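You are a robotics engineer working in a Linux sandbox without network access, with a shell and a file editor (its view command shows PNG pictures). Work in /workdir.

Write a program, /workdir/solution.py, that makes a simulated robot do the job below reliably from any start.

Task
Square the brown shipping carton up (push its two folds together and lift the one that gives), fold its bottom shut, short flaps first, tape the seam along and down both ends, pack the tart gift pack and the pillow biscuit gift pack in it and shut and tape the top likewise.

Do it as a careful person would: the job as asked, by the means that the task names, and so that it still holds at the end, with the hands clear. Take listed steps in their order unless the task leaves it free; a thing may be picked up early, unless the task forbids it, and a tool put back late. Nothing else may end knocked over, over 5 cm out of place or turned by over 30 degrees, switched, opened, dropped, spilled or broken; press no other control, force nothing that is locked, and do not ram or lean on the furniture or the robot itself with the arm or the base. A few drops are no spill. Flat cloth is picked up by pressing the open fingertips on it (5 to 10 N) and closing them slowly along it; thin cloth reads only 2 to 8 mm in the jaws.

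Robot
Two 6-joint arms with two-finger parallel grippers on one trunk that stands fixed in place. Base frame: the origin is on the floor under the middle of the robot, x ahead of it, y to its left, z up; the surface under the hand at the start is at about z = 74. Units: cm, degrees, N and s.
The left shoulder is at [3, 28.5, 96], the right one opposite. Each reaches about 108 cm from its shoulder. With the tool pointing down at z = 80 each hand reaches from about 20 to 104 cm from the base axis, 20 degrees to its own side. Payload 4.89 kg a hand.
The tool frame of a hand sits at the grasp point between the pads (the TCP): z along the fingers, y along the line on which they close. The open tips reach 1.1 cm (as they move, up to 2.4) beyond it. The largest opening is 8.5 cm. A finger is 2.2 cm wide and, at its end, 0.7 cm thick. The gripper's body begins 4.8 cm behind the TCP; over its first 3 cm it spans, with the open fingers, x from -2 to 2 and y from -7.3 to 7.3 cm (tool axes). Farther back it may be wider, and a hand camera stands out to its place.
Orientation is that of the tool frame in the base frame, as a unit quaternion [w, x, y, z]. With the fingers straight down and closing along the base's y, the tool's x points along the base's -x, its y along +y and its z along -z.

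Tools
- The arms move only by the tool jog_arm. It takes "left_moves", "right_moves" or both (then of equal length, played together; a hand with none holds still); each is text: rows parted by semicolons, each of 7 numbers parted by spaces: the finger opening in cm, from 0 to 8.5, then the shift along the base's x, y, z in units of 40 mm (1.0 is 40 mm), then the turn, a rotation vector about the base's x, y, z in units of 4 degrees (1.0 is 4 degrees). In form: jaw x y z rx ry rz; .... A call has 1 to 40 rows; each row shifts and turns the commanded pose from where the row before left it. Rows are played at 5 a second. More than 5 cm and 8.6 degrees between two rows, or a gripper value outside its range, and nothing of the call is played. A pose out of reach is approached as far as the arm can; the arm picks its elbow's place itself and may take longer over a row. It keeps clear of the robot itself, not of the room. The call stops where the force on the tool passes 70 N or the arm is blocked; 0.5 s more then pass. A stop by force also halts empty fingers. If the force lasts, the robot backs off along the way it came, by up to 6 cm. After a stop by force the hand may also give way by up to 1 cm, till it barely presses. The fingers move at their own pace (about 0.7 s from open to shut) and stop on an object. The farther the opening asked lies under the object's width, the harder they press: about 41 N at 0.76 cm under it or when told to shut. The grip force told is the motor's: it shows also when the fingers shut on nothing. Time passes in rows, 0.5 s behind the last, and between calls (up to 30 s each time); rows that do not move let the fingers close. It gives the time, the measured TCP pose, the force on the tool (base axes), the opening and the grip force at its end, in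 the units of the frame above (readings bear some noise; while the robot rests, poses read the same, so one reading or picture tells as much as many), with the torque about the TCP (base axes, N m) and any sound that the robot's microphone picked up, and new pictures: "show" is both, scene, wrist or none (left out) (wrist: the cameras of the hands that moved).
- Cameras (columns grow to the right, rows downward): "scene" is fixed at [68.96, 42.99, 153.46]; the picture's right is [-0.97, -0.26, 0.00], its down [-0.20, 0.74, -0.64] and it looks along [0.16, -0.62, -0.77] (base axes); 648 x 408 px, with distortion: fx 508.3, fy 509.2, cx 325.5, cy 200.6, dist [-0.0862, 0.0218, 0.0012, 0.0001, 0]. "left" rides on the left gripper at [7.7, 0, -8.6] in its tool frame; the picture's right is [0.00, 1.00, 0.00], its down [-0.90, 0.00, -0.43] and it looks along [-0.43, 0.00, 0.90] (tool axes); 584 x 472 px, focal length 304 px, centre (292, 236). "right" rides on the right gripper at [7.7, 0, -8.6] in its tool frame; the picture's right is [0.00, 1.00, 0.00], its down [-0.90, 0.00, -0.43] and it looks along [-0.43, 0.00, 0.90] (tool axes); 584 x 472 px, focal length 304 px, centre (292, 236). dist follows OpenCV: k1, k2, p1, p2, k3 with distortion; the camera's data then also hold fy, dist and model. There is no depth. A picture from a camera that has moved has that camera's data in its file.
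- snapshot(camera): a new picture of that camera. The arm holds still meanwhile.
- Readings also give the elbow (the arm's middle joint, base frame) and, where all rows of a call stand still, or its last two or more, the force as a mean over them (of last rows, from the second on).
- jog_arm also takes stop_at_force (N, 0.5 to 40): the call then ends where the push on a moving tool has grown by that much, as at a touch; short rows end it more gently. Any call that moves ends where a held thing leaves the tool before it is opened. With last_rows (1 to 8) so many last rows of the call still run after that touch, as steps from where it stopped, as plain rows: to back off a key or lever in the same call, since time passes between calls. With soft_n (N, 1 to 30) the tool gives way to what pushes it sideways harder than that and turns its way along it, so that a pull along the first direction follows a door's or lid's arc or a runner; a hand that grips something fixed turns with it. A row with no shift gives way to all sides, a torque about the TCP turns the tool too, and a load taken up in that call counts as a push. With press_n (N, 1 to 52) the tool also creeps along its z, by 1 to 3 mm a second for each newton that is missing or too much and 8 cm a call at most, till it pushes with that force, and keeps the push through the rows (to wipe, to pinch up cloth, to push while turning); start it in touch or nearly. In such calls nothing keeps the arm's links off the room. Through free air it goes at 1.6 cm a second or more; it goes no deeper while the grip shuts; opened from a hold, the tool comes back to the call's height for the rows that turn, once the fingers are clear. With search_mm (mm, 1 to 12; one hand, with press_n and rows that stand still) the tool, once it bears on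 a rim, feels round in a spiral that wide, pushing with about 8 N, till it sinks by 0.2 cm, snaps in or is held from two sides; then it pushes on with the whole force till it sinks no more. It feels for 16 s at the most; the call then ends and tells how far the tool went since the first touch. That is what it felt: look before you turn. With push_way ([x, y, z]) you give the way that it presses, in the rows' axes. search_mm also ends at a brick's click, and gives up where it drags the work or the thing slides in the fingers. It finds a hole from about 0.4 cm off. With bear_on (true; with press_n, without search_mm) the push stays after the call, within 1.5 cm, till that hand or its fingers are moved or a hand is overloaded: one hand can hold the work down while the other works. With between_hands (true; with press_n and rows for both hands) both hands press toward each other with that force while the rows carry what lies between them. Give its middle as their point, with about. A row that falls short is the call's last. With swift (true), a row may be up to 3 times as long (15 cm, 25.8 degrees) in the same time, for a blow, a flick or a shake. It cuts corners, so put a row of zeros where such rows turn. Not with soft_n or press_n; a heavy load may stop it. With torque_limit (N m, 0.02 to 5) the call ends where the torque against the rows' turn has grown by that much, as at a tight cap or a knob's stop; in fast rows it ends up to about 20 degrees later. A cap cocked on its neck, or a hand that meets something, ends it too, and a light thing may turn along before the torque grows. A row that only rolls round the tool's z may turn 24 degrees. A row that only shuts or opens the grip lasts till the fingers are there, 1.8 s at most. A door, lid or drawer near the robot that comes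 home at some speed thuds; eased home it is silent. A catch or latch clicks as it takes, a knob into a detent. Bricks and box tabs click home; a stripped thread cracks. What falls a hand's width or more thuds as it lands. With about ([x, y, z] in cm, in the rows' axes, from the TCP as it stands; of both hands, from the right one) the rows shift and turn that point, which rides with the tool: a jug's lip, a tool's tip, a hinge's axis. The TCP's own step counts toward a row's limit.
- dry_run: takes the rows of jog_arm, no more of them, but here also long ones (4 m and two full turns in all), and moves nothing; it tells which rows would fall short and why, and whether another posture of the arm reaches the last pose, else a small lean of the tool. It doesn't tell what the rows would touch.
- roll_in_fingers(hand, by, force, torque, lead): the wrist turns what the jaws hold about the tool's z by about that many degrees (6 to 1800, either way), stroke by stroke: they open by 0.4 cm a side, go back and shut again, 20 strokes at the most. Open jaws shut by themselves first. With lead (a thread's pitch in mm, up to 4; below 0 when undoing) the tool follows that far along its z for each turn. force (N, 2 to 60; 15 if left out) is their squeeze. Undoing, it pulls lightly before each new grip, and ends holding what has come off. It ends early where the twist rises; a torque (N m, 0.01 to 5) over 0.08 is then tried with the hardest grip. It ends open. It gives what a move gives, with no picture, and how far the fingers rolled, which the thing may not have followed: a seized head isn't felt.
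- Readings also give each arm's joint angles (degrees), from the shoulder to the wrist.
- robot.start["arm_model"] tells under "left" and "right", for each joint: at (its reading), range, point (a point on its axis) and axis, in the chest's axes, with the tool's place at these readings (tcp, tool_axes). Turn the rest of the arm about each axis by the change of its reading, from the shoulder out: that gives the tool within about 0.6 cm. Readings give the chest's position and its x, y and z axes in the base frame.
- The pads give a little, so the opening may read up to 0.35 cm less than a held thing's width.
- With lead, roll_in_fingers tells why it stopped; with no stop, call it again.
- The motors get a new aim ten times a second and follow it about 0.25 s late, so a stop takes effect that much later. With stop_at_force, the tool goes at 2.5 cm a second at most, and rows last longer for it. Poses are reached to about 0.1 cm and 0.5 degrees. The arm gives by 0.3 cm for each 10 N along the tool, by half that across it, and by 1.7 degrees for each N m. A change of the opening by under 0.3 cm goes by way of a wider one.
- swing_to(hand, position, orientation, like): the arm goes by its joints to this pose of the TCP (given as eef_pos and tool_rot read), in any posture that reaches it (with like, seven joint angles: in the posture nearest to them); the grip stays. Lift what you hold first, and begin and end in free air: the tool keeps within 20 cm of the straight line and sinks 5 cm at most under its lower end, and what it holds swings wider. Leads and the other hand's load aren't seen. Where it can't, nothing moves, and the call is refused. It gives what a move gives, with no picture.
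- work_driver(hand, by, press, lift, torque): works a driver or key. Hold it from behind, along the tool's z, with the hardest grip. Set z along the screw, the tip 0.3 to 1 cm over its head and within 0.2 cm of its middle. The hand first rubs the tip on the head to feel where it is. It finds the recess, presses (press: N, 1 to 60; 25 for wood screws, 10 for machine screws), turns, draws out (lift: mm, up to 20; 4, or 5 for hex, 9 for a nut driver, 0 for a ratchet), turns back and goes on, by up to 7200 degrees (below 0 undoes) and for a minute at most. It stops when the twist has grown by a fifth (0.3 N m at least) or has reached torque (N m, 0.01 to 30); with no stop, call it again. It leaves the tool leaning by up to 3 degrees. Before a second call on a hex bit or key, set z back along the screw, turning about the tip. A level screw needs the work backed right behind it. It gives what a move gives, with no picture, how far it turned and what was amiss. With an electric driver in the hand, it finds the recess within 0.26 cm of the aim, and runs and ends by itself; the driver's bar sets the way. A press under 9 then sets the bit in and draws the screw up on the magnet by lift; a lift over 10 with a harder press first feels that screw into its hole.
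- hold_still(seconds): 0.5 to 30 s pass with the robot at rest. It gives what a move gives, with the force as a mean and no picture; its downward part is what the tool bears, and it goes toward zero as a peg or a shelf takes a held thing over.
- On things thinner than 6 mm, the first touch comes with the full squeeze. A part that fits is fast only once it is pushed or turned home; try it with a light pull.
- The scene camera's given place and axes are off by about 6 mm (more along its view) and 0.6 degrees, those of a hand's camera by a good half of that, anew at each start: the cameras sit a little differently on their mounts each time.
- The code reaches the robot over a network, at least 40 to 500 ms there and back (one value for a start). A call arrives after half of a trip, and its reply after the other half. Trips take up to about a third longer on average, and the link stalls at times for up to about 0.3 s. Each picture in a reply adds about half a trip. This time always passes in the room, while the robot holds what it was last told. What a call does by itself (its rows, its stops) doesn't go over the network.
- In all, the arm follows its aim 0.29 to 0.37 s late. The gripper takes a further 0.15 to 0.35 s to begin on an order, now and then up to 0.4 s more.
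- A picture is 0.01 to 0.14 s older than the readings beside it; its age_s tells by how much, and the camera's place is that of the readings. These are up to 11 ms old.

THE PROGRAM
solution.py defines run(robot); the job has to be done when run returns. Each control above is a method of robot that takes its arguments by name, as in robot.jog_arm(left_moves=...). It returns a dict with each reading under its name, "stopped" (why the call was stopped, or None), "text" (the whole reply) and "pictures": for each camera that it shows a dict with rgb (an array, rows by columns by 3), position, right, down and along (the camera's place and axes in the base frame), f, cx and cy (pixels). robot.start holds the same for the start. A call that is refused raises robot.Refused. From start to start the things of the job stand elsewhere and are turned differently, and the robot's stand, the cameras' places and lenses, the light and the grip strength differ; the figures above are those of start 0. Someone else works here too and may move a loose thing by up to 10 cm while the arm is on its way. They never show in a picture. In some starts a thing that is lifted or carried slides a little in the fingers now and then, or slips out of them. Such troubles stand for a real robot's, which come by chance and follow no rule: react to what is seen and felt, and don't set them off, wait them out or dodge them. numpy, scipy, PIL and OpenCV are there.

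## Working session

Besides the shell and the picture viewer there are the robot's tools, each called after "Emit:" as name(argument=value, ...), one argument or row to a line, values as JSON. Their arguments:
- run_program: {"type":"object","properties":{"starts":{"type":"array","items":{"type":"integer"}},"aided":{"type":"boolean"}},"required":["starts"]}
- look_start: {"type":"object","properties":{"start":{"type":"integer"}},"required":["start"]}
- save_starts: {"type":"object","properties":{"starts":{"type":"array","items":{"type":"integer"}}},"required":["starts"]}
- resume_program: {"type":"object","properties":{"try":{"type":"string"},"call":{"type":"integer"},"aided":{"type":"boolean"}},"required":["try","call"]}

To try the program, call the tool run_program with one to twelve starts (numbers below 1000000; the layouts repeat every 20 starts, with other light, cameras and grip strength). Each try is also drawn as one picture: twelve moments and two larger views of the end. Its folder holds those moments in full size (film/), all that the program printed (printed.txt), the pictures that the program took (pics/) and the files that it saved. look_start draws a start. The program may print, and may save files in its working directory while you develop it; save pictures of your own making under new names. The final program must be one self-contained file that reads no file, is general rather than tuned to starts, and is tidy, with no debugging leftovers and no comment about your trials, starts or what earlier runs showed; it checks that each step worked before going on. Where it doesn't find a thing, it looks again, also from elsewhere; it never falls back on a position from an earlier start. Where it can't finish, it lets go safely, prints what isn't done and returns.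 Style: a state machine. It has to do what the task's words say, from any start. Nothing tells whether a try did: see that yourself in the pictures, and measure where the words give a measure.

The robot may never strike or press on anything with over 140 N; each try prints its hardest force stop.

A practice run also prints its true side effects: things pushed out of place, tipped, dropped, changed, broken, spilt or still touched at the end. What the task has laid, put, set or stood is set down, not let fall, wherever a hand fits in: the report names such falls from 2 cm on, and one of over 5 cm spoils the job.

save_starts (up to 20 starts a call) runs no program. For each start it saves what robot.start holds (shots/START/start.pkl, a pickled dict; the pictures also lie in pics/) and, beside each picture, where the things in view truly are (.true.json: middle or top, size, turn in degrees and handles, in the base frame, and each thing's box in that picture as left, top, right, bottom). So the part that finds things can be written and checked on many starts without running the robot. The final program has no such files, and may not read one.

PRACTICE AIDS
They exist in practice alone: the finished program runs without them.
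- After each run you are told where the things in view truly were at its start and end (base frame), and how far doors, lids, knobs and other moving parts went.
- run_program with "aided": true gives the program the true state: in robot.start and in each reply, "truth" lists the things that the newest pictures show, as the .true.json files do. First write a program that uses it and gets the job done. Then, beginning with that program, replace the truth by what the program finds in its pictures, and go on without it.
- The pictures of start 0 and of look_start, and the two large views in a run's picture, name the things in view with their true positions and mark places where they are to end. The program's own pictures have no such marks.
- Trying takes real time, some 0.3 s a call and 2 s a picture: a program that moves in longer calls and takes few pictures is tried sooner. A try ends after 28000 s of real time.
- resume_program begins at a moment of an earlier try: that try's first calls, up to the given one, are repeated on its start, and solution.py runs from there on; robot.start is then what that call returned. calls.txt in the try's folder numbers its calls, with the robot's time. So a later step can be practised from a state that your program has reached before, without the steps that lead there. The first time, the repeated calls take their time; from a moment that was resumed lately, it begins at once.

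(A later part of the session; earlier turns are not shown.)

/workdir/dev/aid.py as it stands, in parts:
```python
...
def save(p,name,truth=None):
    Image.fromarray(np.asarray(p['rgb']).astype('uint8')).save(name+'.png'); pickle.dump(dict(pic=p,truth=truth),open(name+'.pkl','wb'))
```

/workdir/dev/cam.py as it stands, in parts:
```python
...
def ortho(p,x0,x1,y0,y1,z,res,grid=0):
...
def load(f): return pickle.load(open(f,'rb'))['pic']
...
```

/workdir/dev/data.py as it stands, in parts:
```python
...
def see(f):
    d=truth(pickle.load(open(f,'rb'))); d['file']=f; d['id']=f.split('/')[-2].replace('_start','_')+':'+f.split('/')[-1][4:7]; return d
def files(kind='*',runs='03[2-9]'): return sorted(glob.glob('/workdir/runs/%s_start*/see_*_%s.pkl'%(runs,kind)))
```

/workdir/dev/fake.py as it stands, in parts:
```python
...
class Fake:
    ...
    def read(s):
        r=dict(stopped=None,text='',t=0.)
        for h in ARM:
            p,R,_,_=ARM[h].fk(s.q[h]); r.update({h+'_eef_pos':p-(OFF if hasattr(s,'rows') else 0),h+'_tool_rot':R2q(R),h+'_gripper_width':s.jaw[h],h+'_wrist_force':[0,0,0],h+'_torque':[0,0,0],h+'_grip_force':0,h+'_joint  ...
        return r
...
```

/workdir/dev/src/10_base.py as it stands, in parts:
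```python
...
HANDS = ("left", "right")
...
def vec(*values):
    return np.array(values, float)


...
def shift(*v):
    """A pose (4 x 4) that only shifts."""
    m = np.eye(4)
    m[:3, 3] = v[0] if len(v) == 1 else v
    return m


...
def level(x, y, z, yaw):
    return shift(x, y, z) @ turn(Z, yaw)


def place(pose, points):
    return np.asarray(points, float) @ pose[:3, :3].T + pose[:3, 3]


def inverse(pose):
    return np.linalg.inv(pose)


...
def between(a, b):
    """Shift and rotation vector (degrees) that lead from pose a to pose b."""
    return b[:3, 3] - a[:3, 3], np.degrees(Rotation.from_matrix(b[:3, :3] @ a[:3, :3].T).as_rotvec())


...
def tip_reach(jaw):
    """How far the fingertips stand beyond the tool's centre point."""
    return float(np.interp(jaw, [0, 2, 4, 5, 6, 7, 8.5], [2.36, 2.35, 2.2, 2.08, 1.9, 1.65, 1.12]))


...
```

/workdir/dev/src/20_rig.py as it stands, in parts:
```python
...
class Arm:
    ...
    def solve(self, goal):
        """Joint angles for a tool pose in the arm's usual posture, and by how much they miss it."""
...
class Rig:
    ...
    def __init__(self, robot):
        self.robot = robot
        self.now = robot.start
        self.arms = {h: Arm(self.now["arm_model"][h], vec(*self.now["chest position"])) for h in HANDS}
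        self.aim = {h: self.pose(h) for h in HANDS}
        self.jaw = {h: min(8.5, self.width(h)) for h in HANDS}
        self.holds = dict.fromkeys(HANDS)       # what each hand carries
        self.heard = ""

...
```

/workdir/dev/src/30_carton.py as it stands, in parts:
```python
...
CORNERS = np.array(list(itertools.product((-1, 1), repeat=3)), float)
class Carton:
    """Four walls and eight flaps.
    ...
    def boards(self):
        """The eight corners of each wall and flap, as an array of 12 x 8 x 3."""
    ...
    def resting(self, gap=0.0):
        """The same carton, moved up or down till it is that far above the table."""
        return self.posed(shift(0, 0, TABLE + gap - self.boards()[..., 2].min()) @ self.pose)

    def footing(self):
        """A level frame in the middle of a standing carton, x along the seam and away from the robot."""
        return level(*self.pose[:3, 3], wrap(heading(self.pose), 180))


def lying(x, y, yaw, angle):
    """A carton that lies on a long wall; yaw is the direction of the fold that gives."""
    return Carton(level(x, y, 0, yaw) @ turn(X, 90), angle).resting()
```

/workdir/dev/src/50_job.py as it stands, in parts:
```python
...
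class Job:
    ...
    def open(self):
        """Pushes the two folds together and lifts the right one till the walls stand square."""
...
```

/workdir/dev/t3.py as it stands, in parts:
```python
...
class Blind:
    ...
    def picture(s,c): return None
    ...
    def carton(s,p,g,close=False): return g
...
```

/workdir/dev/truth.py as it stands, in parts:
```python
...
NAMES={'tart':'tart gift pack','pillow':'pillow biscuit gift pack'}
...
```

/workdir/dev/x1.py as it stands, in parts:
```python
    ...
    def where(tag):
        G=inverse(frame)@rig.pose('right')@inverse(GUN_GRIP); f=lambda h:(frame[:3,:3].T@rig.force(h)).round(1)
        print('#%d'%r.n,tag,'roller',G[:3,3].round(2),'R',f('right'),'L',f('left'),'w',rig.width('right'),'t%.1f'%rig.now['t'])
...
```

View /workdir/v/m.png

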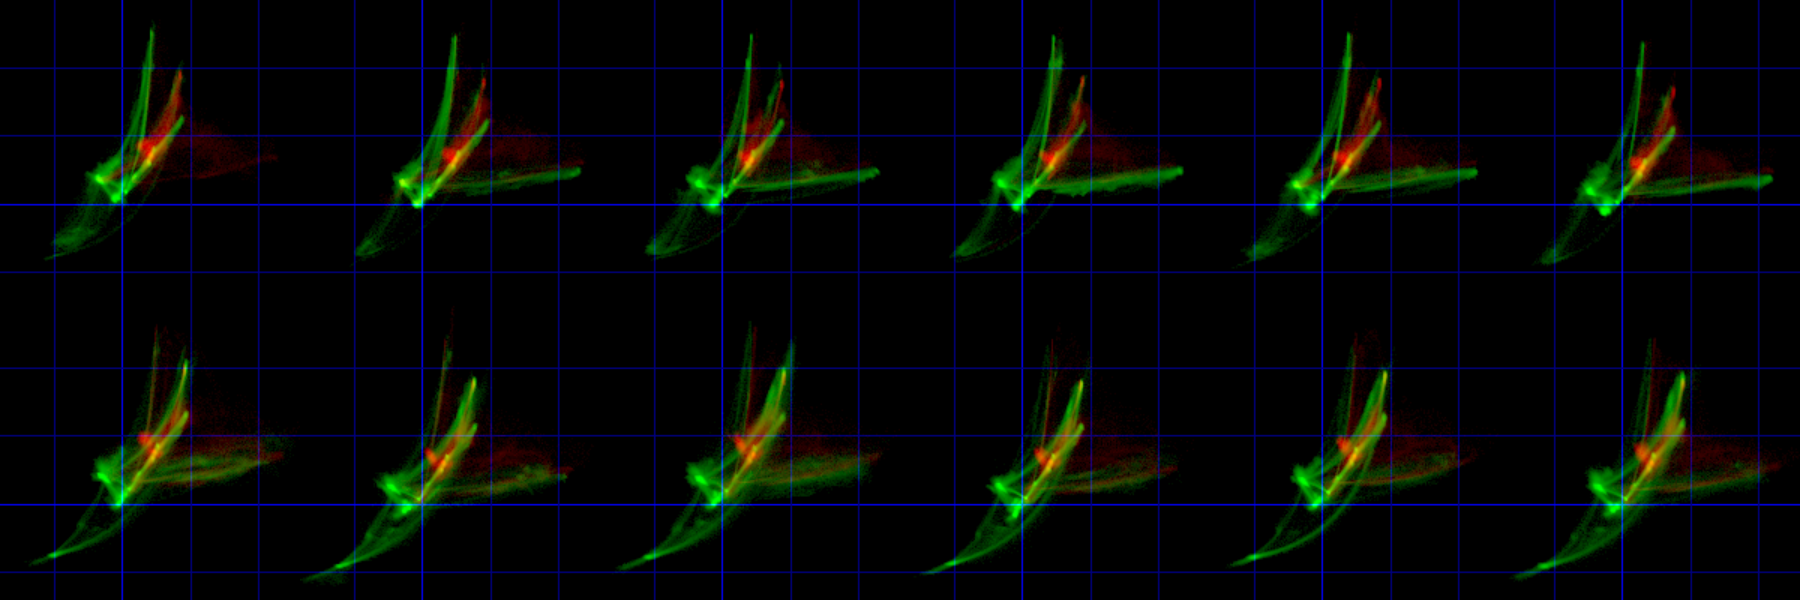

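```bash
cd /workdir/dev; cat > src/35_view.py <<'E'
# ---------------------------------------------------------------- fitting shapes to pictures

# A shape is an array of solids, each with eight corners in the order of CORNERS.
EDGES = np.array([(i, j) for i in range(8) for j in range(i + 1, 8) if bin(i ^ j).count("1") == 1])
MOUNT_DOUBT = vec(0.25, 0.25, 0.25, 0.25, 0.25, 0.25)     # how far off a hand's camera may sit (cm, degrees)


def edge_points(shape, count):
    """Points spread along all edges of a shape: solids x edges x count x 3."""
    parts = np.linspace(0, 1, count)[:, None]
    return shape[:, EDGES[:, 0], None] * (1 - parts) + shape[:, EDGES[:, 1], None] * parts


def nudge(values):
    """A small pose from three shifts and three turns."""
    m = shift(values[:3])
    m[:3, :3] = Rotation.from_rotvec(np.radians(values[3:])).as_matrix()
    return m


def hand_shape(pose, jaw):
    """A rough hull of a gripper and its wrist."""
    def solid(*levels):
        return [(x * half, y, z) for half, near, far, z in levels for x in (-1, 1) for y in (near, far)]

    inner = jaw / 2 - 0.15
    knuckle = (1.6, inner, inner + 3.1, -1.6)
    finger = np.array([solid((1.25, inner, inner + 1.1, tip_reach(jaw) + 0.15), knuckle),
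                       solid(knuckle, (2.0, 1.0, 8.2, -6.8))])
    body = [solid((3.0, -7.5, 7.5, -6.8), (4.5, -4.5, 4.5, -30))]
    return place(pose, np.concatenate([finger, finger * [1, -1, 1], body]))


def ramp(value, no, yes):
    return np.clip(2 * (value - no) / (yes - no) - 1, -1, 1)


class View:
    """A picture, its camera, and how much each pixel speaks for (1) or against (-1) each colour."""

    def __init__(self, picture, name, hands):
        self.name = name
        self.camera = shift(picture["position"])
        self.camera[:3, :3] = np.array([picture[axis] for axis in ("right", "down", "along")]).T
        self.focus = vec(picture["f"], picture.get("fy", picture["f"]))
        self.centre = vec(picture["cx"], picture["cy"])
        self.bend = np.array(picture.get("dist", np.zeros(5)), float)
        self.rgb = cv2.GaussianBlur(np.asarray(picture["rgb"], np.float32), (0, 0), 0.8)
        self.size = self.rgb.shape[:2]
        self.clear = 1.0 - self.cover(hands, 8).astype(np.float32)

        red, green, blue = np.moveaxis(np.log(cv2.GaussianBlur(self.rgb, (0, 0), 0.8) + 6), 2, 0)
        warm, deep, light = red - green, green - blue, self.rgb.max(2)
        black = np.minimum(ramp(light, 50, 35), ramp(np.hypot(warm, deep), 0.2, 0.1)).clip(0, 1)
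        lowest = np.minimum.reduce
        marks = {
            "tart": lowest([ramp(warm, 0.25, 0.5), ramp(warm - deep, 0.1, 0.35)]),
            "pillow": lowest([ramp(deep - 2 * warm, 0.15, 0.45), ramp(deep, 0.5, 0.75), ramp(warm, -0.1, 0.02)]),
            "tape": lowest([ramp(deep, 0.5, 0.75), ramp(warm, 0.2, 0.32), ramp(deep - warm, 0.1, 0.3)]),
            "blue": lowest([ramp(-warm, 0.15, 0.3), ramp(-deep, 0.08, 0.25)]),
            "table": lowest([ramp(-warm, 0.05, 0.13), ramp(deep - warm, 0.14, 0.28), ramp(deep, 0.0, 0.08)]),
        }
        marks["carton"] = lowest([ramp(warm, 0.0, 0.13), ramp(warm + deep, 0.24, 0.48), -marks["tart"], -marks["pillow"]])
        marks["gun"] = np.maximum(marks["tape"], marks["blue"])
        self.marks = {name: (mark * (1 - black) * self.clear).astype(np.float32) for name, mark in marks.items()}

    def pixels(self, points, mount=np.zeros(6)):
        """Where points lie in the picture; nan for those beside or behind the camera."""
        seen = place(inverse(self.camera @ nudge(mount)), points)
        flat = seen[..., :2] / np.where(seen[..., 2:] > 0.8, seen[..., 2:], np.nan)
        square = np.minimum((flat ** 2).sum(-1, keepdims=True), 1.0)
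        return flat * (1 + self.bend[0] * square + self.bend[1] * square ** 2) * self.focus + self.centre

    def cover(self, shape, count=2, mount=np.zeros(6)):
        """The mask of what a shape covers in the picture."""
        return paint(self.pixels(edge_points(shape, count), mount).reshape(len(shape), -1, 2), self.size)

    def sample(self, image, pixels):
        at = np.nan_to_num(pixels, nan=-9.0).astype(np.float32)
        return cv2.remap(image, at[..., 0], at[..., 1], cv2.INTER_LINEAR)

    def outline(self, shape, mount):
        """The edge points that lie on the shape's outline: their numbers, outward normals and spacing."""
        pixels = self.pixels(edge_points(shape, 25), mount)
        mask = paint(pixels.reshape(len(shape), -1, 2), self.size).astype(np.float32)
        along = np.gradient(pixels, axis=2).reshape(-1, 2)
        spacing = np.linalg.norm(along, axis=1) + 1e-9
        normals = along[:, ::-1] * [1, -1] / spacing[:, None]
        pixels = pixels.reshape(-1, 2)
        ahead, behind = (self.sample(mask, (pixels + side * 1.4 * normals)[None])[0] for side in (1, -1))
        usable = self.sample(self.clear, (pixels[:, None] + normals[:, None] * vec(-4, 0, 4)[:, None])).min(1) > 0.99
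        numbers = np.flatnonzero(usable & (np.abs(ahead - behind) > 0.7))
        return numbers, (normals * np.sign(behind - ahead)[:, None])[numbers], spacing[numbers]

    def border(self, colour, pixels, normals, reach):
        """How far out along each normal the colour ends, and how clearly (0 to 1)."""
        offsets = np.arange(-reach - 4.0, reach + 5)
        lines = pixels[:, None] + normals[:, None] * offsets[:, None]
        drop = ndimage.correlate1d(self.sample(self.marks[colour], lines), np.r_[np.ones(4), 0, -np.ones(4)] / 4)
        best = np.argmax((drop * (1 - 0.4 * (offsets / reach) ** 2))[:, 4:-4], axis=1) + 4
        rows = np.arange(len(best))
        window = best[:, None] + np.arange(-3, 4)
        contrast = (np.gradient(self.sample(self.rgb, lines), axis=1) ** 2).sum(2) + 1e-3
        pull = (contrast * np.clip(drop, 0.01, None))[rows[:, None], window] ** 2
        return (pull * offsets[window]).sum(1) / pull.sum(1), np.clip(drop[rows, best] - 0.7, 0, 0.8) / 0.8


def paint(solids, size):
    mask = np.zeros(size, np.uint8)
    for pixels in solids:
        pixels = pixels[~np.isnan(pixels[:, 0])]
        if len(pixels) > 2:
            cv2.fillConvexPoly(mask, cv2.convexHull((pixels * 8).astype(np.int32)), 1, shift=3)
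    return mask


def overlap(views, colour, shapes):
    """For each of many shapes, the sum of what the pixels that it covers say for a colour."""
    total = np.zeros(len(shapes))
    for view in views:
        marks = cv2.resize(view.marks[colour], None, fx=0.25, fy=0.25, interpolation=cv2.INTER_AREA)
        for number, pixels in enumerate((view.pixels(np.asarray(shapes)) - 1.5) / 4):
            total[number] += cv2.sumElems(marks * paint(pixels, marks.shape))[0]
    return total


class Fit:
    """Varies a shape till its outline lies on the border of a colour in all views.

    shape_of turns values into a shape; doubt tells how far each value is likely to be from 0.
    Each camera's mount may give a little too. support is the part of the outline that was found.
    """

    def __init__(self, views, colour, shape_of, doubt, reaches=(20, 16, 12, 9, 7, 5, 4, 4, 4)):
        count = len(doubt)
        doubt = np.concatenate([doubt] + [MOUNT_DOUBT * (1 if view.name in HANDS else 2) for view in views])
        values = np.zeros(len(doubt))
        for reach in reaches:
            shapes = [shape_of(values[:count] + 0.02 * step) for step in np.eye(count + 1, count, -1) * doubt[:count]]
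            points = [edge_points(shape, 25).reshape(-1, 3) for shape in shapes]
            stiffness, pull = np.eye(len(doubt)), -values / doubt
            self.length = found = 1e-6
            for first, view in zip(range(count, len(doubt), 6), views):
                own = slice(first, first + 6)
                numbers, normals, spacing = view.outline(shapes[0], values[own])
                if len(numbers) == 0:
                    continue
                pixels = [view.pixels(p[numbers], values[own]) for p in points]
                pixels += [view.pixels(points[0][numbers], values[own] + 0.02 * step) for step in np.diag(doubt[own])]
                slope = np.zeros((len(numbers), len(doubt)))
                slope[:, np.r_[:count, own]] = np.nan_to_num(((pixels[1:] - pixels[0]) * normals).sum(2).T / 0.02)
                miss, clarity = view.border(colour, pixels[0], normals, reach)
                weight = clarity * spacing / (1 + (2.5 * miss / reach) ** 2) / reach ** 2
                stiffness += slope.T @ (slope * weight[:, None])
                pull += slope.T @ (miss * weight)
                self.length += spacing.sum()
                found += spacing[(clarity > 0.3) & (np.abs(miss) < 3)].sum()
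            values += np.linalg.solve(stiffness, pull) * doubt
        self.values, self.mounts = values[:count], values[count:].reshape(-1, 6)
        self.spread = (np.sqrt(np.diag(np.linalg.inv(stiffness))) * doubt)[:count]
        self.support = found / self.length
E
cat > tv1.py <<'E'
from data import *
from PIL import Image, ImageDraw
import time
def views(d):
    out=[]
    for p in d['pictures']:
        hs=np.concatenate([hand_shape(p['tools'][h],p['jaws'][h]) for h in HANDS])
        out.append(View(p,p['name'],hs))
    return out
def show(v,colour,shapes=(),mount=np.zeros(6),cols=((0,255,255),(255,0,255),(255,255,0)),tint=.3):
    m=v.marks[colour]; im=(v.rgb/255)**.7*255
    im=im*(1-tint)+tint*np.stack([m.clip(0,1)*255,0*m,(-m).clip(0,1)*255],-1); im=im.astype('uint8').copy()
    for s,c in zip(shapes,cols):
        cs,_=cv2.findContours(v.cover(s,25,mount if c==cols[0] else np.zeros(6)),cv2.RETR_LIST,cv2.CHAIN_APPROX_NONE); cv2.drawContours(im,cs,-1,c,1)
    return im
def sheet(ims,cols,scale,labels=None):
    W=Image.new('RGB',(int(584*scale)*cols,int(472*scale)*((len(ims)+cols-1)//cols)))
    for k,im in enumerate(ims):
        i=Image.fromarray(im); s=min(584/i.width,472/i.height)*scale; i=i.resize((int(i.width*s),int(i.height*s)),Image.LANCZOS)
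        if labels: ImageDraw.Draw(i).text((3,3),labels[k],fill=(255,255,0))
        W.paste(i,((k%cols)*int(584*scale),(k//cols)*int(472*scale)))
    W.save('/workdir/v/m.png')
if __name__=='__main__':
    ims=[]
    for n in('007','035','038','057','083','148'):
        d=see(glob.glob('/workdir/runs/033_start47/see_%s_*'%n)[0])
        for v in views(d): ims.append(show(v,'carton',[d['true'].boards()]))
    sheet(ims,4,.8)
E
python3 tv1.py
```

```text
(no output)
```

View /workdir/v/m.png

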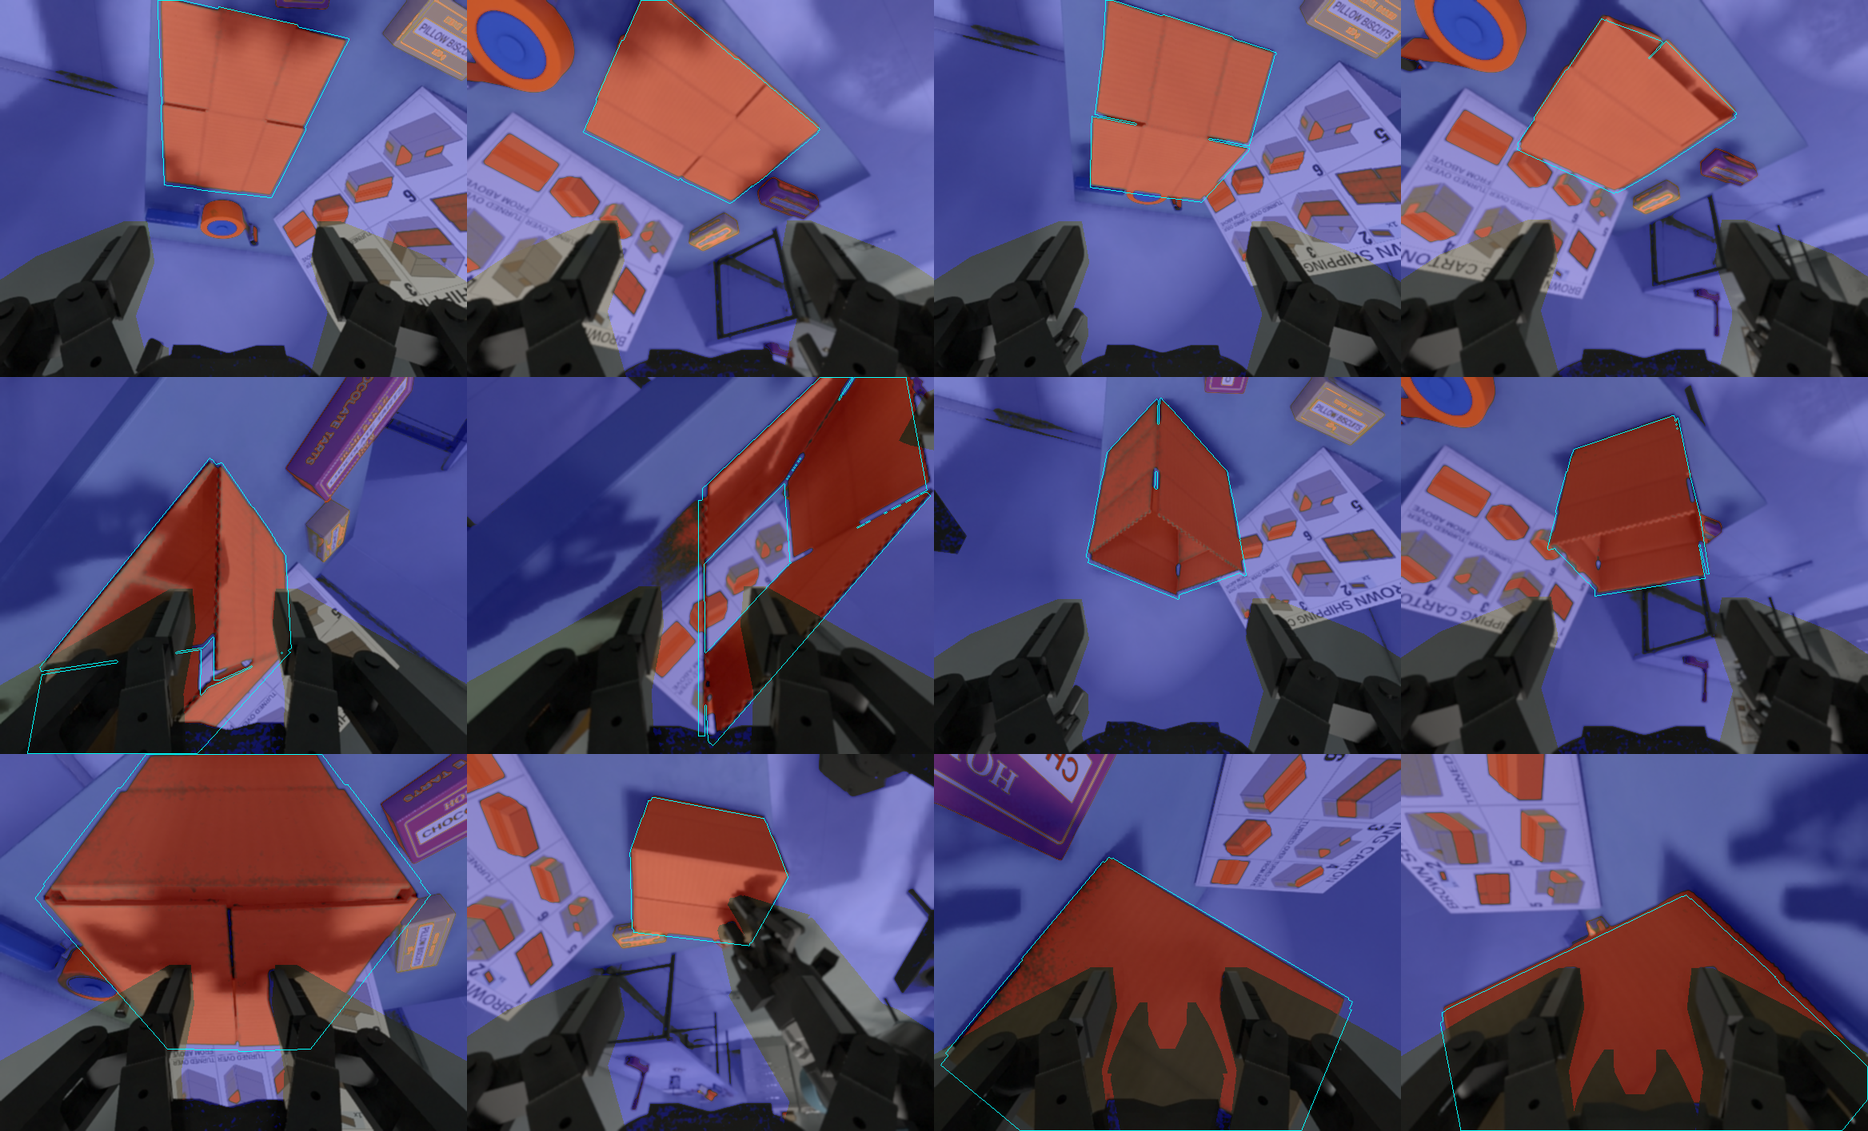

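```bash
cd /workdir/dev; python3 - <<'E'
f='src/35_view.py'; s=open(f).read()
s=s.replace("body = [solid((3.0, -7.5, 7.5, -6.8), (4.5, -4.5, 4.5, -30))]","body = [solid((3.4, -7.5, 7.5, -5.6), (4.5, -4.5, 4.5, -30))]")
open(f,'w').write(s)
f='src/30_carton.py'; s=open(f).read()
s=s.replace('''    def footing(self):''','''    def varied(self, values):
        """The carton shifted and turned on the table, with other angles of its walls and flaps."""
        pose = level(*(self.pose[:3, 3] + [values[0], values[1], 0]), values[2]) @ shift(-self.pose[:3, 3]) @ self.pose
        return Carton(pose, self.angle + values[3], self.flaps + values[4:].reshape(2, 4)).resting()

    def doubt(self):
        """How far each value of varied may be off: flaps that stand free are the least sure."""
        if self.angle < 10:
            return vec(3, 3, 10, *np.full(9, 0.01))
        ups = self.pose[2, 2] * vec(1, -1)
        flaps = np.where(ups[:, None] > 0.7, 12, np.where(self.flaps > 80, 0.01, 2))
        return vec(3, 3, 10, 2 if abs(ups[0]) > 0.7 else 8, *flaps.ravel())

    def footing(self):''')
open(f,'w').write(s)
E
cat > tv2.py <<'E'
from tv1 import *
def err(c,t):
    d=c.pose[:3,3]-t.pose[:3,3]; w=between(t.pose,c.pose)[1]
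    return np.r_[d,w[2],c.angle-t.angle,np.where(t.known,c.flaps-t.flaps,0).ravel()]
if __name__=='__main__':
    R={}
    for f in files('carton',sys.argv[1] if sys.argv[1:] else '03[23]'):
        d=see(f); t=d['true']
        if t is None: continue
        V=views(d); g=Carton(*d['guess']); t0=time.time()
        F=Fit(V,'carton',lambda v:g.varied(v).boards(),g.doubt()); c=g.varied(F.values); e=err(c,t); eg=err(g,t)
        R.setdefault(d['id'][:6],[]).append((e,F.mounts.ravel()))
        fl=e[5:][np.abs(e[5:]).argmax()]
        if '-v' in sys.argv or np.abs(e[:3]).max()>.5 or abs(e[3])>1.5 or abs(fl)>12 or F.support<.75: print(d['id'],d['state'][:10].ljust(10),'guess',eg[:5].round(1),'err',e[:5].round(1),'flap %.0f sup %.2f len %.0f %.1fs'%(fl,F.support,F.length,time.time()-t0))
    for k,v in R.items():
        e=np.array([x[0] for x in v]); m=np.array([x[1] for x in v])
        print(k,len(e),'mean',np.median(e[:,:5],0).round(2),'sd',(1.48*np.median(np.abs(e-np.median(e,0)),0))[:5].round(2),'mount',m.mean(0).round(1))
E
time python3 tv2.py
```

```text
032_12:088 fold long  guess [ 0.3  0.1 -0.   0.1  2.4] err [ 0.1 -0.   0.1  0.2 -0.2] flap -23 sup 0.95 len 2340 0.6s
032_12:162 turn over  guess [-0.2 -0.   0.3  1.1  0. ] err [ 0.2 -0.3  0.5  0.6 -0.9] flap 2 sup 0.87 len 2256 0.6s
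032_25:080 align      guess [-0.8  0.   0.1 -1.4  1.4] err [ 0.4 -0.4  0.1  0.1  0.6] flap 3 sup 0.68 len 1899 0.6s
032_25:098 fold long  guess [ 0.3 -0.2 -0.  -0.2  1.8] err [ 0.2 -0.4  0.1  0.1 -0.1] flap -12 sup 0.83 len 2092 0.6s
032_25:172 turn over  guess [-0.1 -0.1  0.3  1.1  0. ] err [ 0.1 -0.6  0.2  0.4  0.9] flap 2 sup 0.79 len 2242 0.7s
032_25:193 take pack  guess [-0.   0.1 -0.   0.1  0. ] err [ 0.2 -0.5 -0.  -0.  -0.2] flap 9 sup 0.80 len 2188 0.6s
032_25:209 take pack  guess [ 0.4 -0.2 -0.   1.5  0. ] err [ 0.2 -0.5 -0.   0.1 -0.1] flap 9 sup 0.76 len 2247 0.5s
032_25:225 align      guess [ 0. -0. -0.  0.  0.] err [ 0.2 -0.5 -0.   0.  -0.1] flap 11 sup 0.75 len 2151 0.6s
032_25:236 fold long  guess [ 0.   0.1  0.  -1.5  0. ] err [ 0.3 -0.5 -0.   0.1 -0.3] flap 9 sup 0.80 len 2252 0.6s
032_25:310 check seam guess [ 0.1 -0.3 -0.  -0.7  0. ] err [ 0.2 -0.5 -0.   0.2 -0.3] flap -6 sup 0.77 len 1698 0.6s
033_50:076 fold long  guess [ 0.2 -0.3 -0.   0.   3.1] err [ 0.1 -0.   0.  -0.  -0.4] flap -4 sup 0.74 len 1985 0.5s
033_50:148 turn over  guess [ 0.1 -0.   0.3  1.1  0. ] err [ 0.2 -0.1  0.5  0.3 -1. ] flap 2 sup 0.82 len 2097 0.5s
033_50:169 take pack  guess [-0.1 -0.1  0.  -0.2  0. ] err [ 0.2 -0.  -0.  -0.2 -0.2] flap 10 sup 0.69 len 2091 0.6s
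033_50:185 take pack  guess [ 0.2 -0.2  0.   1.3  0. ] err [ 0.1  0.1 -0.  -0.1  0.5] flap 30 sup 0.72 len 1883 0.6s
033_50:202 align      guess [-0. -0. -0.  0.  0.] err [ 0.1  0.1 -0.   0.1  0.4] flap 25 sup 0.63 len 1977 0.6s
033_50:213 fold long  guess [ 0.1 -0.   0.  -1.2  0. ] err [ 0.2 -0.  -0.  -0.1  0.3] flap 9 sup 0.64 len 2262 0.6s
033_50:220 fold long  guess [ 0.   0.2 -0.   0.   0. ] err [-0.1 -0.1  0.  -1.3 -1.3] flap -3 sup 0.63 len 2289 0.5s
033_50:228 fold long  guess [-0.7 -0.7 -0.  -2.4 -1.6] err [-0.   0.1 -0.  -0.2 -0.2] flap 2 sup 0.65 len 2250 0.4s
032_12 18 mean [ 0.14 -0.06 -0.01  0.03 -0.08] sd [0.08 0.06 0.05 0.18 0.16] mount [ 0.1  0.1 -0.3  0.   0.1 -0.1 -0.1 -0.  -0.2  0.1 -0.2  0. ]
032_22 18 mean [ 0.28 -0.37 -0.   -0.18  0.07] sd [0.04 0.07 0.02 0.19 0.28] mount [-0.1  0.1  0.1 -0.1 -0.1  0.   0.1  0.3 -0.1 -0.2  0.1 -0.1]
032_25 19 mean [ 0.2  -0.46 -0.01  0.12 -0.  ] sd [0.06 0.1  0.04 0.16 0.35] mount [-0.1  0.7 -0.4 -0.3 -0.1  0.   0.  -0.1  0.2  0.1  0.1 -0. ]
033_43 17 mean [ 0.08  0.02 -0.   -0.14 -0.04] sd [0.04 0.04 0.03 0.13 0.21] mount [ 0.1  0.2 -0.1 -0.1  0.  -0.1  0.1  0.2 -0.2 -0.   0.   0. ]
033_47 17 mean [-0.02 -0.23 -0.   -0.09  0.06] sd [0.06 0.05 0.01 0.12 0.11] mount [-0.   0.3 -0.4 -0.2 -0.  -0.2 -0.2  0.3 -0.2 -0.2 -0.2  0.1]
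033_50 17 mean [ 0.08 -0.02  0.   -0.08 -0.18] sd [0.11 0.07 0.02 0.1  0.38] mount [ 0.1  0.2  0.1 -0.1 -0.   0.   0.2  0.  -0.  -0.   0.1 -0.1]
real	1m15.745s
user	1m13.558s
sys	0m0.418s
```

```bash
cd /workdir/dev; cat > tv3.py <<'E'
from tv2 import *
ims=[];L=[]
for a in sys.argv[1:]:
    r,n=a.split(':'); d=see(glob.glob('/workdir/runs/%s/see_%s_*'%(r.replace('_','_start'),n))[0]); V=views(d); g=Carton(*d['guess'])
    F=Fit(V,'carton',lambda v:g.varied(v).boards(),g.doubt()); c=g.varied(F.values); print(a,err(c,d['true']).round(1),F.support)
    for v,m in zip(V,F.mounts): ims.append(show(v,'carton',[c.boards()],m)); L.append(a)
sheet(ims,4,.8,L)
E
python3 tv3.py 033_50:202 033_50:228 032_25:080 032_12:088
```

```text
033_50:202 [ 0.1  0.1 -0.   0.1  0.4  0.1  0.1 -0.  -0.   0.   0.4 25.4 -0.7] 0.6262913006196745
033_50:228 [-0.   0.1 -0.  -0.2 -0.2  0.   0.  -0.  -0.   0.4  1.5  2.   2.4] 0.6528723869268088
032_25:080 [ 0.4 -0.4  0.1  0.1  0.6  3.2  0.8  2.2 -0.2  1.2  0.1 -0.9  0.4] 0.6810925094136522
032_12:088 [  0.1  -0.    0.1   0.2  -0.2 -22.8  -2.1  -0.7  -0.5   2.8   0.5   0.4   0.4] 0.9541384951095857
```

View /workdir/v/m.png

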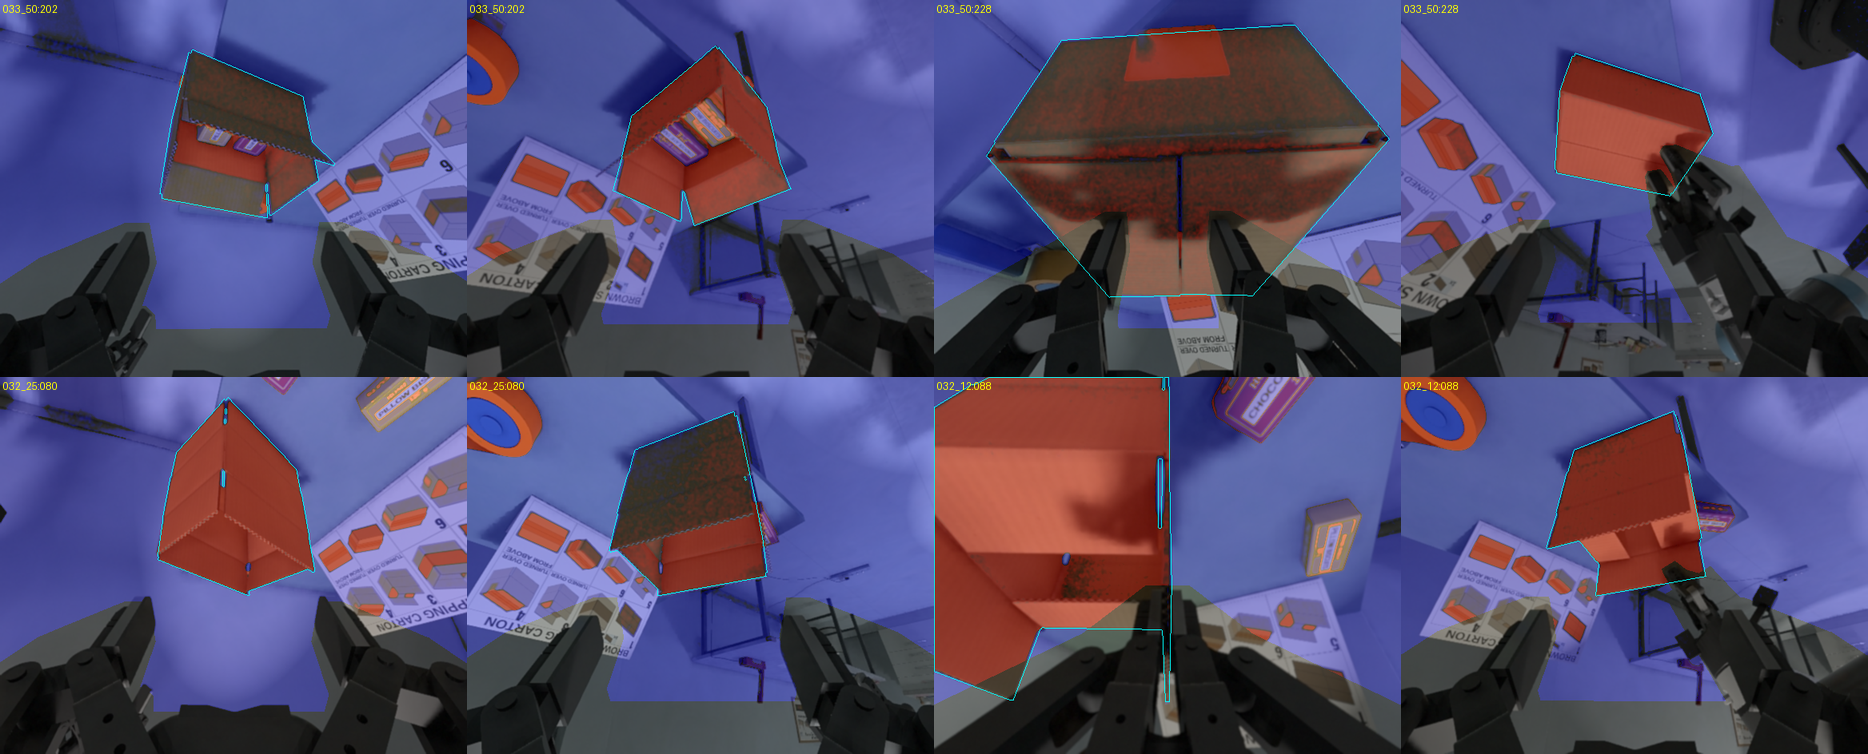

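```bash
cd /workdir/dev; python3 - <<'E'
from tv1 import *
for run in sorted(glob.glob('/workdir/runs/0[23]*')):
  fs=sorted(glob.glob(run+'/see_*carton.pkl'))
  if len(fs)<3 or not glob.glob(run+'/see_*all.pkl'): continue
  for cam in(0,1):
    T=[];C=[];D=[];Wh=[]
    for f in fs[::2]:
        d=see(f)
        if d['true'] is None or len(d['pictures'])<2 or 'tools' not in d['pictures'][0]: continue
        v=views(d)[cam]; rgb=cv2.GaussianBlur(v.rgb,(0,0),.8); L=np.log(rgb+6); ab=np.stack([L[...,0]-L[...,1],L[...,1]-L[...,2]],-1); li=rgb.max(2)
        m=(ab[...,0]<-.08)&(ab[...,1]-ab[...,0]>.2)&(ab[...,1]>0)&(li>70)
        if m.sum()>2000: T.append(np.r_[np.median(ab[m],0),np.median(li[m])])
        c=(cv2.erode(v.cover(d['true'].boards(),25),np.ones((11,11)))>0)&(v.clear>.5)
        if (c&(li>120)).sum()>500: C.append(np.median(ab[c&(li>120)],0))
        k=c&(li<70)&(li>25)
        if k.sum()>500: D.append(np.percentile(ab[k],15,axis=0))
    if T and D: print(run[-11:],cam,'table',np.mean(T,0).round(2),'sd',np.std(T,0)[:2].round(3),'lit',np.mean(C,0).round(2),'shade15',np.min(D,0).round(2),'rel',(np.min(D,0)-np.mean(T,0)[:2]).round(2))
E
```

```text
021_start11 0 table [ -0.16   0.18 113.02] sd [0. 0.] lit [0.22 0.36] shade15 [0.19 0.34] rel [0.35 0.17]
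021_start11 1 table [ -0.1    0.18 113.59] sd [0. 0.] lit [0.28 0.36] shade15 [0.22 0.35] rel [0.32 0.17]
025_start22 0 table [ -0.17   0.18 129.62] sd [0. 0.] lit [0.21 0.37] shade15 [0.2  0.36] rel [0.37 0.17]
025_start22 1 table [ -0.14   0.2  133.19] sd [0. 0.] lit [0.23 0.38] shade15 [0.23 0.39] rel [0.37 0.19]
/025_start5 0 table [ -0.17   0.18 111.12] sd [0. 0.] lit [0.21 0.37] shade15 [0.19 0.35] rel [0.36 0.17]
/025_start5 1 table [-0.15  0.21 96.14] sd [0. 0.] lit [0.23 0.4 ] shade15 [0.2  0.37] rel [0.35 0.15]
029_start12 0 table [ -0.17   0.15 113.19] sd [0. 0.] lit [0.21 0.33] shade15 [0.17 0.31] rel [0.34 0.17]
029_start12 1 table [ -0.16   0.18 100.88] sd [0. 0.] lit [0.22 0.37] shade15 [0.13 0.36] rel [0.29 0.18]
029_start22 0 table [ -0.17   0.18 129.92] sd [0. 0.] lit [0.2  0.36] shade15 [0.18 0.36] rel [0.35 0.18]
029_start22 1 table [ -0.14   0.2  131.27] sd [0. 0.] lit [0.23 0.38] shade15 [0.16 0.39] rel [0.3  0.19]
029_start25 0 table [ -0.14   0.15 141.13] sd [0. 0.] lit [0.23 0.33] shade15 [0.2  0.32] rel [0.34 0.17]
029_start25 1 table [ -0.22   0.12 130.85] sd [0. 0.] lit [0.15 0.3 ] shade15 [0.06 0.28] rel [0.28 0.15]
032_start12 0 table [ -0.17   0.15 115.24] sd [0. 0.] lit [0.21 0.32] shade15 [0.14 0.32] rel [0.31 0.17]
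032_start12 1 table [ -0.16   0.18 102.65] sd [0. 0.] lit [0.23 0.35] shade15 [0.11 0.35] rel [0.27 0.17]
032_start22 0 table [ -0.17   0.18 130.92] sd [0. 0.] lit [0.2  0.35] shade15 [0.13 0.36] rel [0.3  0.18]
032_start22 1 table [ -0.14   0.2  127.27] sd [0. 0.] lit [0.23 0.37] shade15 [0.15 0.39] rel [0.29 0.19]
032_start25 0 table [ -0.14   0.15 139.97] sd [0. 0.] lit [0.23 0.32] shade15 [0.16 0.33] rel [0.3  0.18]
032_start25 1 table [ -0.22   0.12 131.62] sd [0. 0.] lit [0.15 0.3 ] shade15 [0.04 0.28] rel [0.27 0.15]
033_start43 0 table [ -0.16   0.15 119.22] sd [0. 0.] lit [0.21 0.32] shade15 [0.13 0.3 ] rel [0.29 0.15]
033_start43 1 table [ -0.17   0.13 134.48] sd [0. 0.] lit [0.2 0.3] shade15 [0.11 0.28] rel [0.27 0.15]
033_start47 0 table [ -0.19   0.14 109.59] sd [0. 0.] lit [0.19 0.33] shade15 [0.09 0.31] rel [0.28 0.17]
033_start47 1 table [ -0.14   0.17 111.04] sd [0. 0.] lit [0.23 0.34] shade15 [0.12 0.35] rel [0.26 0.18]
033_start50 0 table [ -0.24   0.09 103.47] sd [0. 0.] lit [0.15 0.33] shade15 [0.07 0.26] rel [0.31 0.17]
033_start50 1 table [-0.17  0.12 85.21] sd [0. 0.] lit [0.21 0.29] shade15 [0.11 0.29] rel [0.28 0.16]
```

```bash
cd /workdir/dev; python3 - <<'E'
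from tv1 import *
from cam import ortho
import json
for n in range(20):
    T={}
    for c in('scene','left','right'):
        j=json.load(open(f'/workdir/shots/{n}/pics/000_{c}.true.json'))
        for t in j['things']: T[t['name']]=t
    g=T['blue tape gun']['centre']; l=T.get('carton leaflet')
    st=pickle.load(open(f'/workdir/shots/{n}/start.pkl','rb'))
    print(n,l and (np.round(np.array(l['centre'])-[g[0]-15.3,g[1],0],1).tolist(),l['yaw'],l.get('tilt'),l.get('size')),[('dist' in st['pictures'][h],st['pictures'][h]['f']) for h in HANDS],[T[k].get('size') for k in NAMES.values()] if n<2 else '')
ims=[]
for f in files('all')[:4]:
    d=see(f); g=d['T']['blue tape gun']['centre']; x0,y0=g[0]-15.3,g[1]
    for p in d['pictures'][:2]:
        q=dict(p); q['position']=p['position']-[x0,y0,0]; ims.append(ortho(q,-8,72,-28,70,74,.2,10))
Image.fromarray(np.vstack([np.hstack(ims[0::2]),np.hstack(ims[1::2])])).save('/workdir/v/m.png')
E
```

```text
0 None [(False, 304.1), (False, 304.1)] [[12.5, 5.6, 3.8], [12.5, 5.6, 3.8]]
1 None [(False, 304.1), (False, 304.1)] [[12.5, 5.6, 3.8], [12.5, 5.6, 3.8]]
2 ([50.9, 28.1, 87.3], -90.0, 0, [42.0, 19.3, 26.5]) [(False, 304.1), (False, 304.1)] 
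3 None [(False, 304.1), (False, 304.1)] 
4 None [(False, 304.1), (False, 304.1)] 
5 None [(False, 304.1), (False, 304.1)] 
6 None [(False, 304.1), (False, 304.1)] 
7 ([45.5, 21.3, 87.3], -98.0, 0, [42.0, 19.3, 26.5]) [(False, 304.1), (False, 304.1)] 
8 ([49.5, 26.9, 87.3], -97.0, 0, [42.0, 19.3, 26.5]) [(False, 304.1), (False, 304.1)] 
9 None [(False, 304.1), (False, 304.1)] 
10 None [(False, 304.1), (False, 304.1)] 
11 ([50.6, 21.3, 87.3], -79.0, 0, [42.0, 19.3, 26.5]) [(False, 304.1), (False, 304.1)] 
12 None [(False, 304.1), (False, 304.1)] 
13 None [(False, 304.1), (False, 304.1)] 
14 None [(False, 304.1), (False, 304.1)] 
15 None [(False, 304.1), (False, 304.1)] 
16 None [(False, 304.1), (False, 304.1)] 
17 None [(False, 304.1), (False, 304.1)] 
18 None [(False, 304.1), (False, 304.1)] 
19 None [(False, 304.1), (False, 304.1)] Traceback (most recent call last):
  File "<stdin>", line 14, in <module>
KeyError: 'blue tape gun'
```

View /workdir/v/m.png

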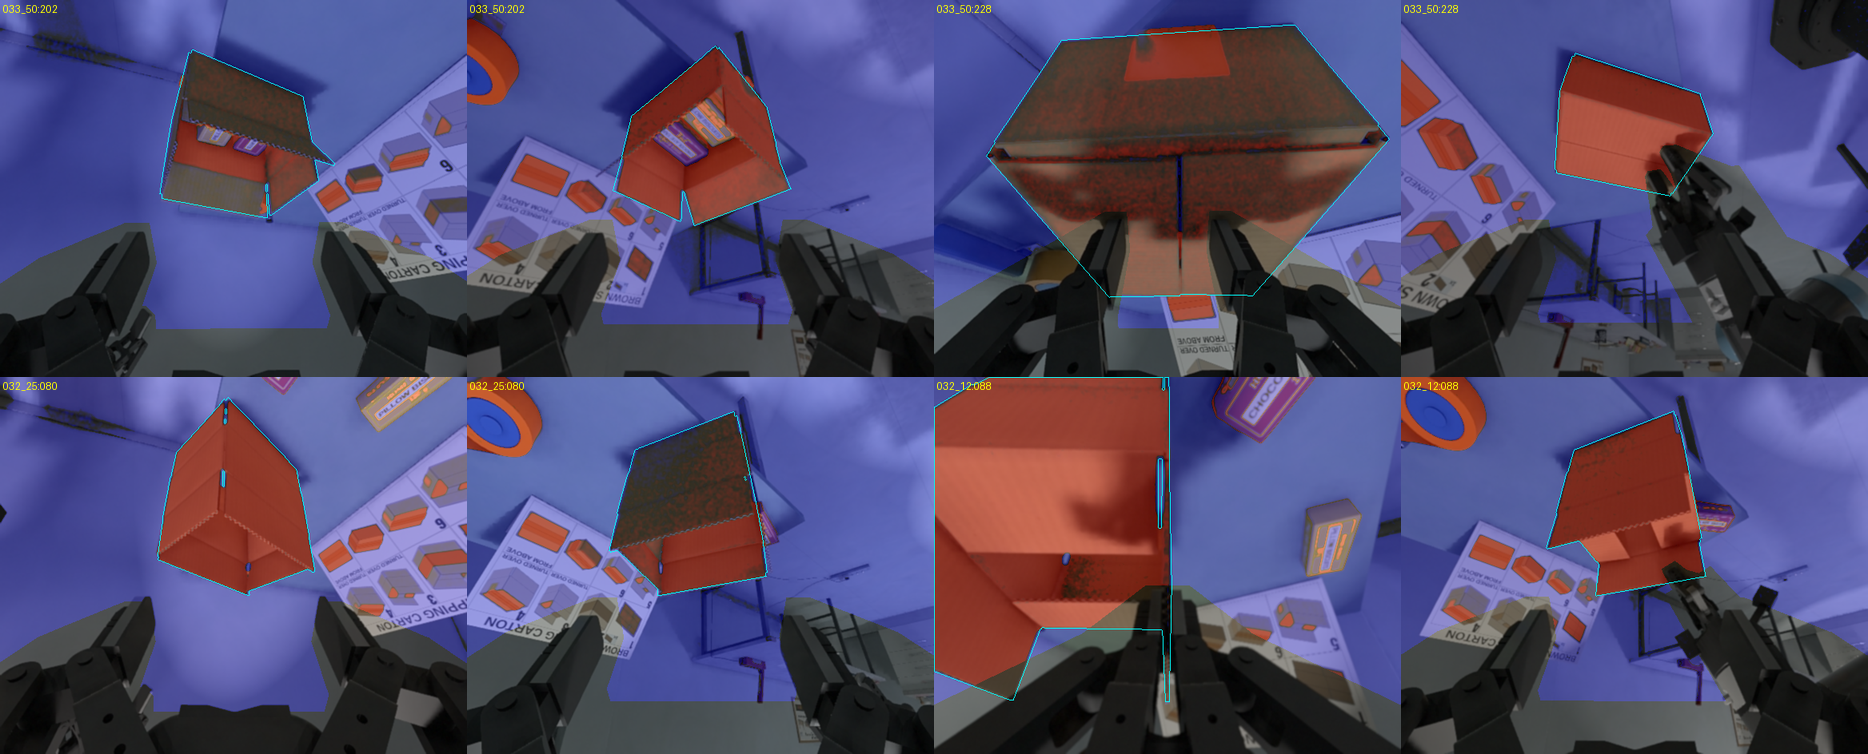

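```bash
cd /workdir/dev; cat >> data.py <<'E'
import json
def layout(n):
    T={}
    for c in('scene','left','right'):
        for t in json.load(open(f'/workdir/shots/{n%20}/pics/000_{c}.true.json'))['things']: T[t['name']]=t
    g=T['blue tape gun']; c=T['brown shipping carton']; m=place(level(*c['centre'],c['yaw']),[7,0,0])
    return vec(g['centre'][0]-15.3,g['centre'][1]),level(*g['centre'],g['yaw'])@shift(13.95,-4.9,0),lying(m[0],m[1],c['yaw'],2),{k:level(*T[n]['centre'],T[n]['yaw']) for k,n in NAMES.items()}
def start_of(f): return int(f.split('/')[-2].split('start')[1])
E
python3 - <<'E'
from tv1 import *
from cam import ortho
ims=[]
for f in files('all')[:4]:
    d=see(f); x0,y0=layout(start_of(f))[0]
    for p in d['pictures'][:2]:
        q=dict(p); q['position']=p['position']-[x0,y0,0]; ims.append(ortho(q,-8,72,-28,70,74,.22,10))
Image.fromarray(np.vstack([np.hstack(ims[0::2]),np.hstack(ims[1::2])])).save('/workdir/v/m.png')
E
```

```text
(no output)
```

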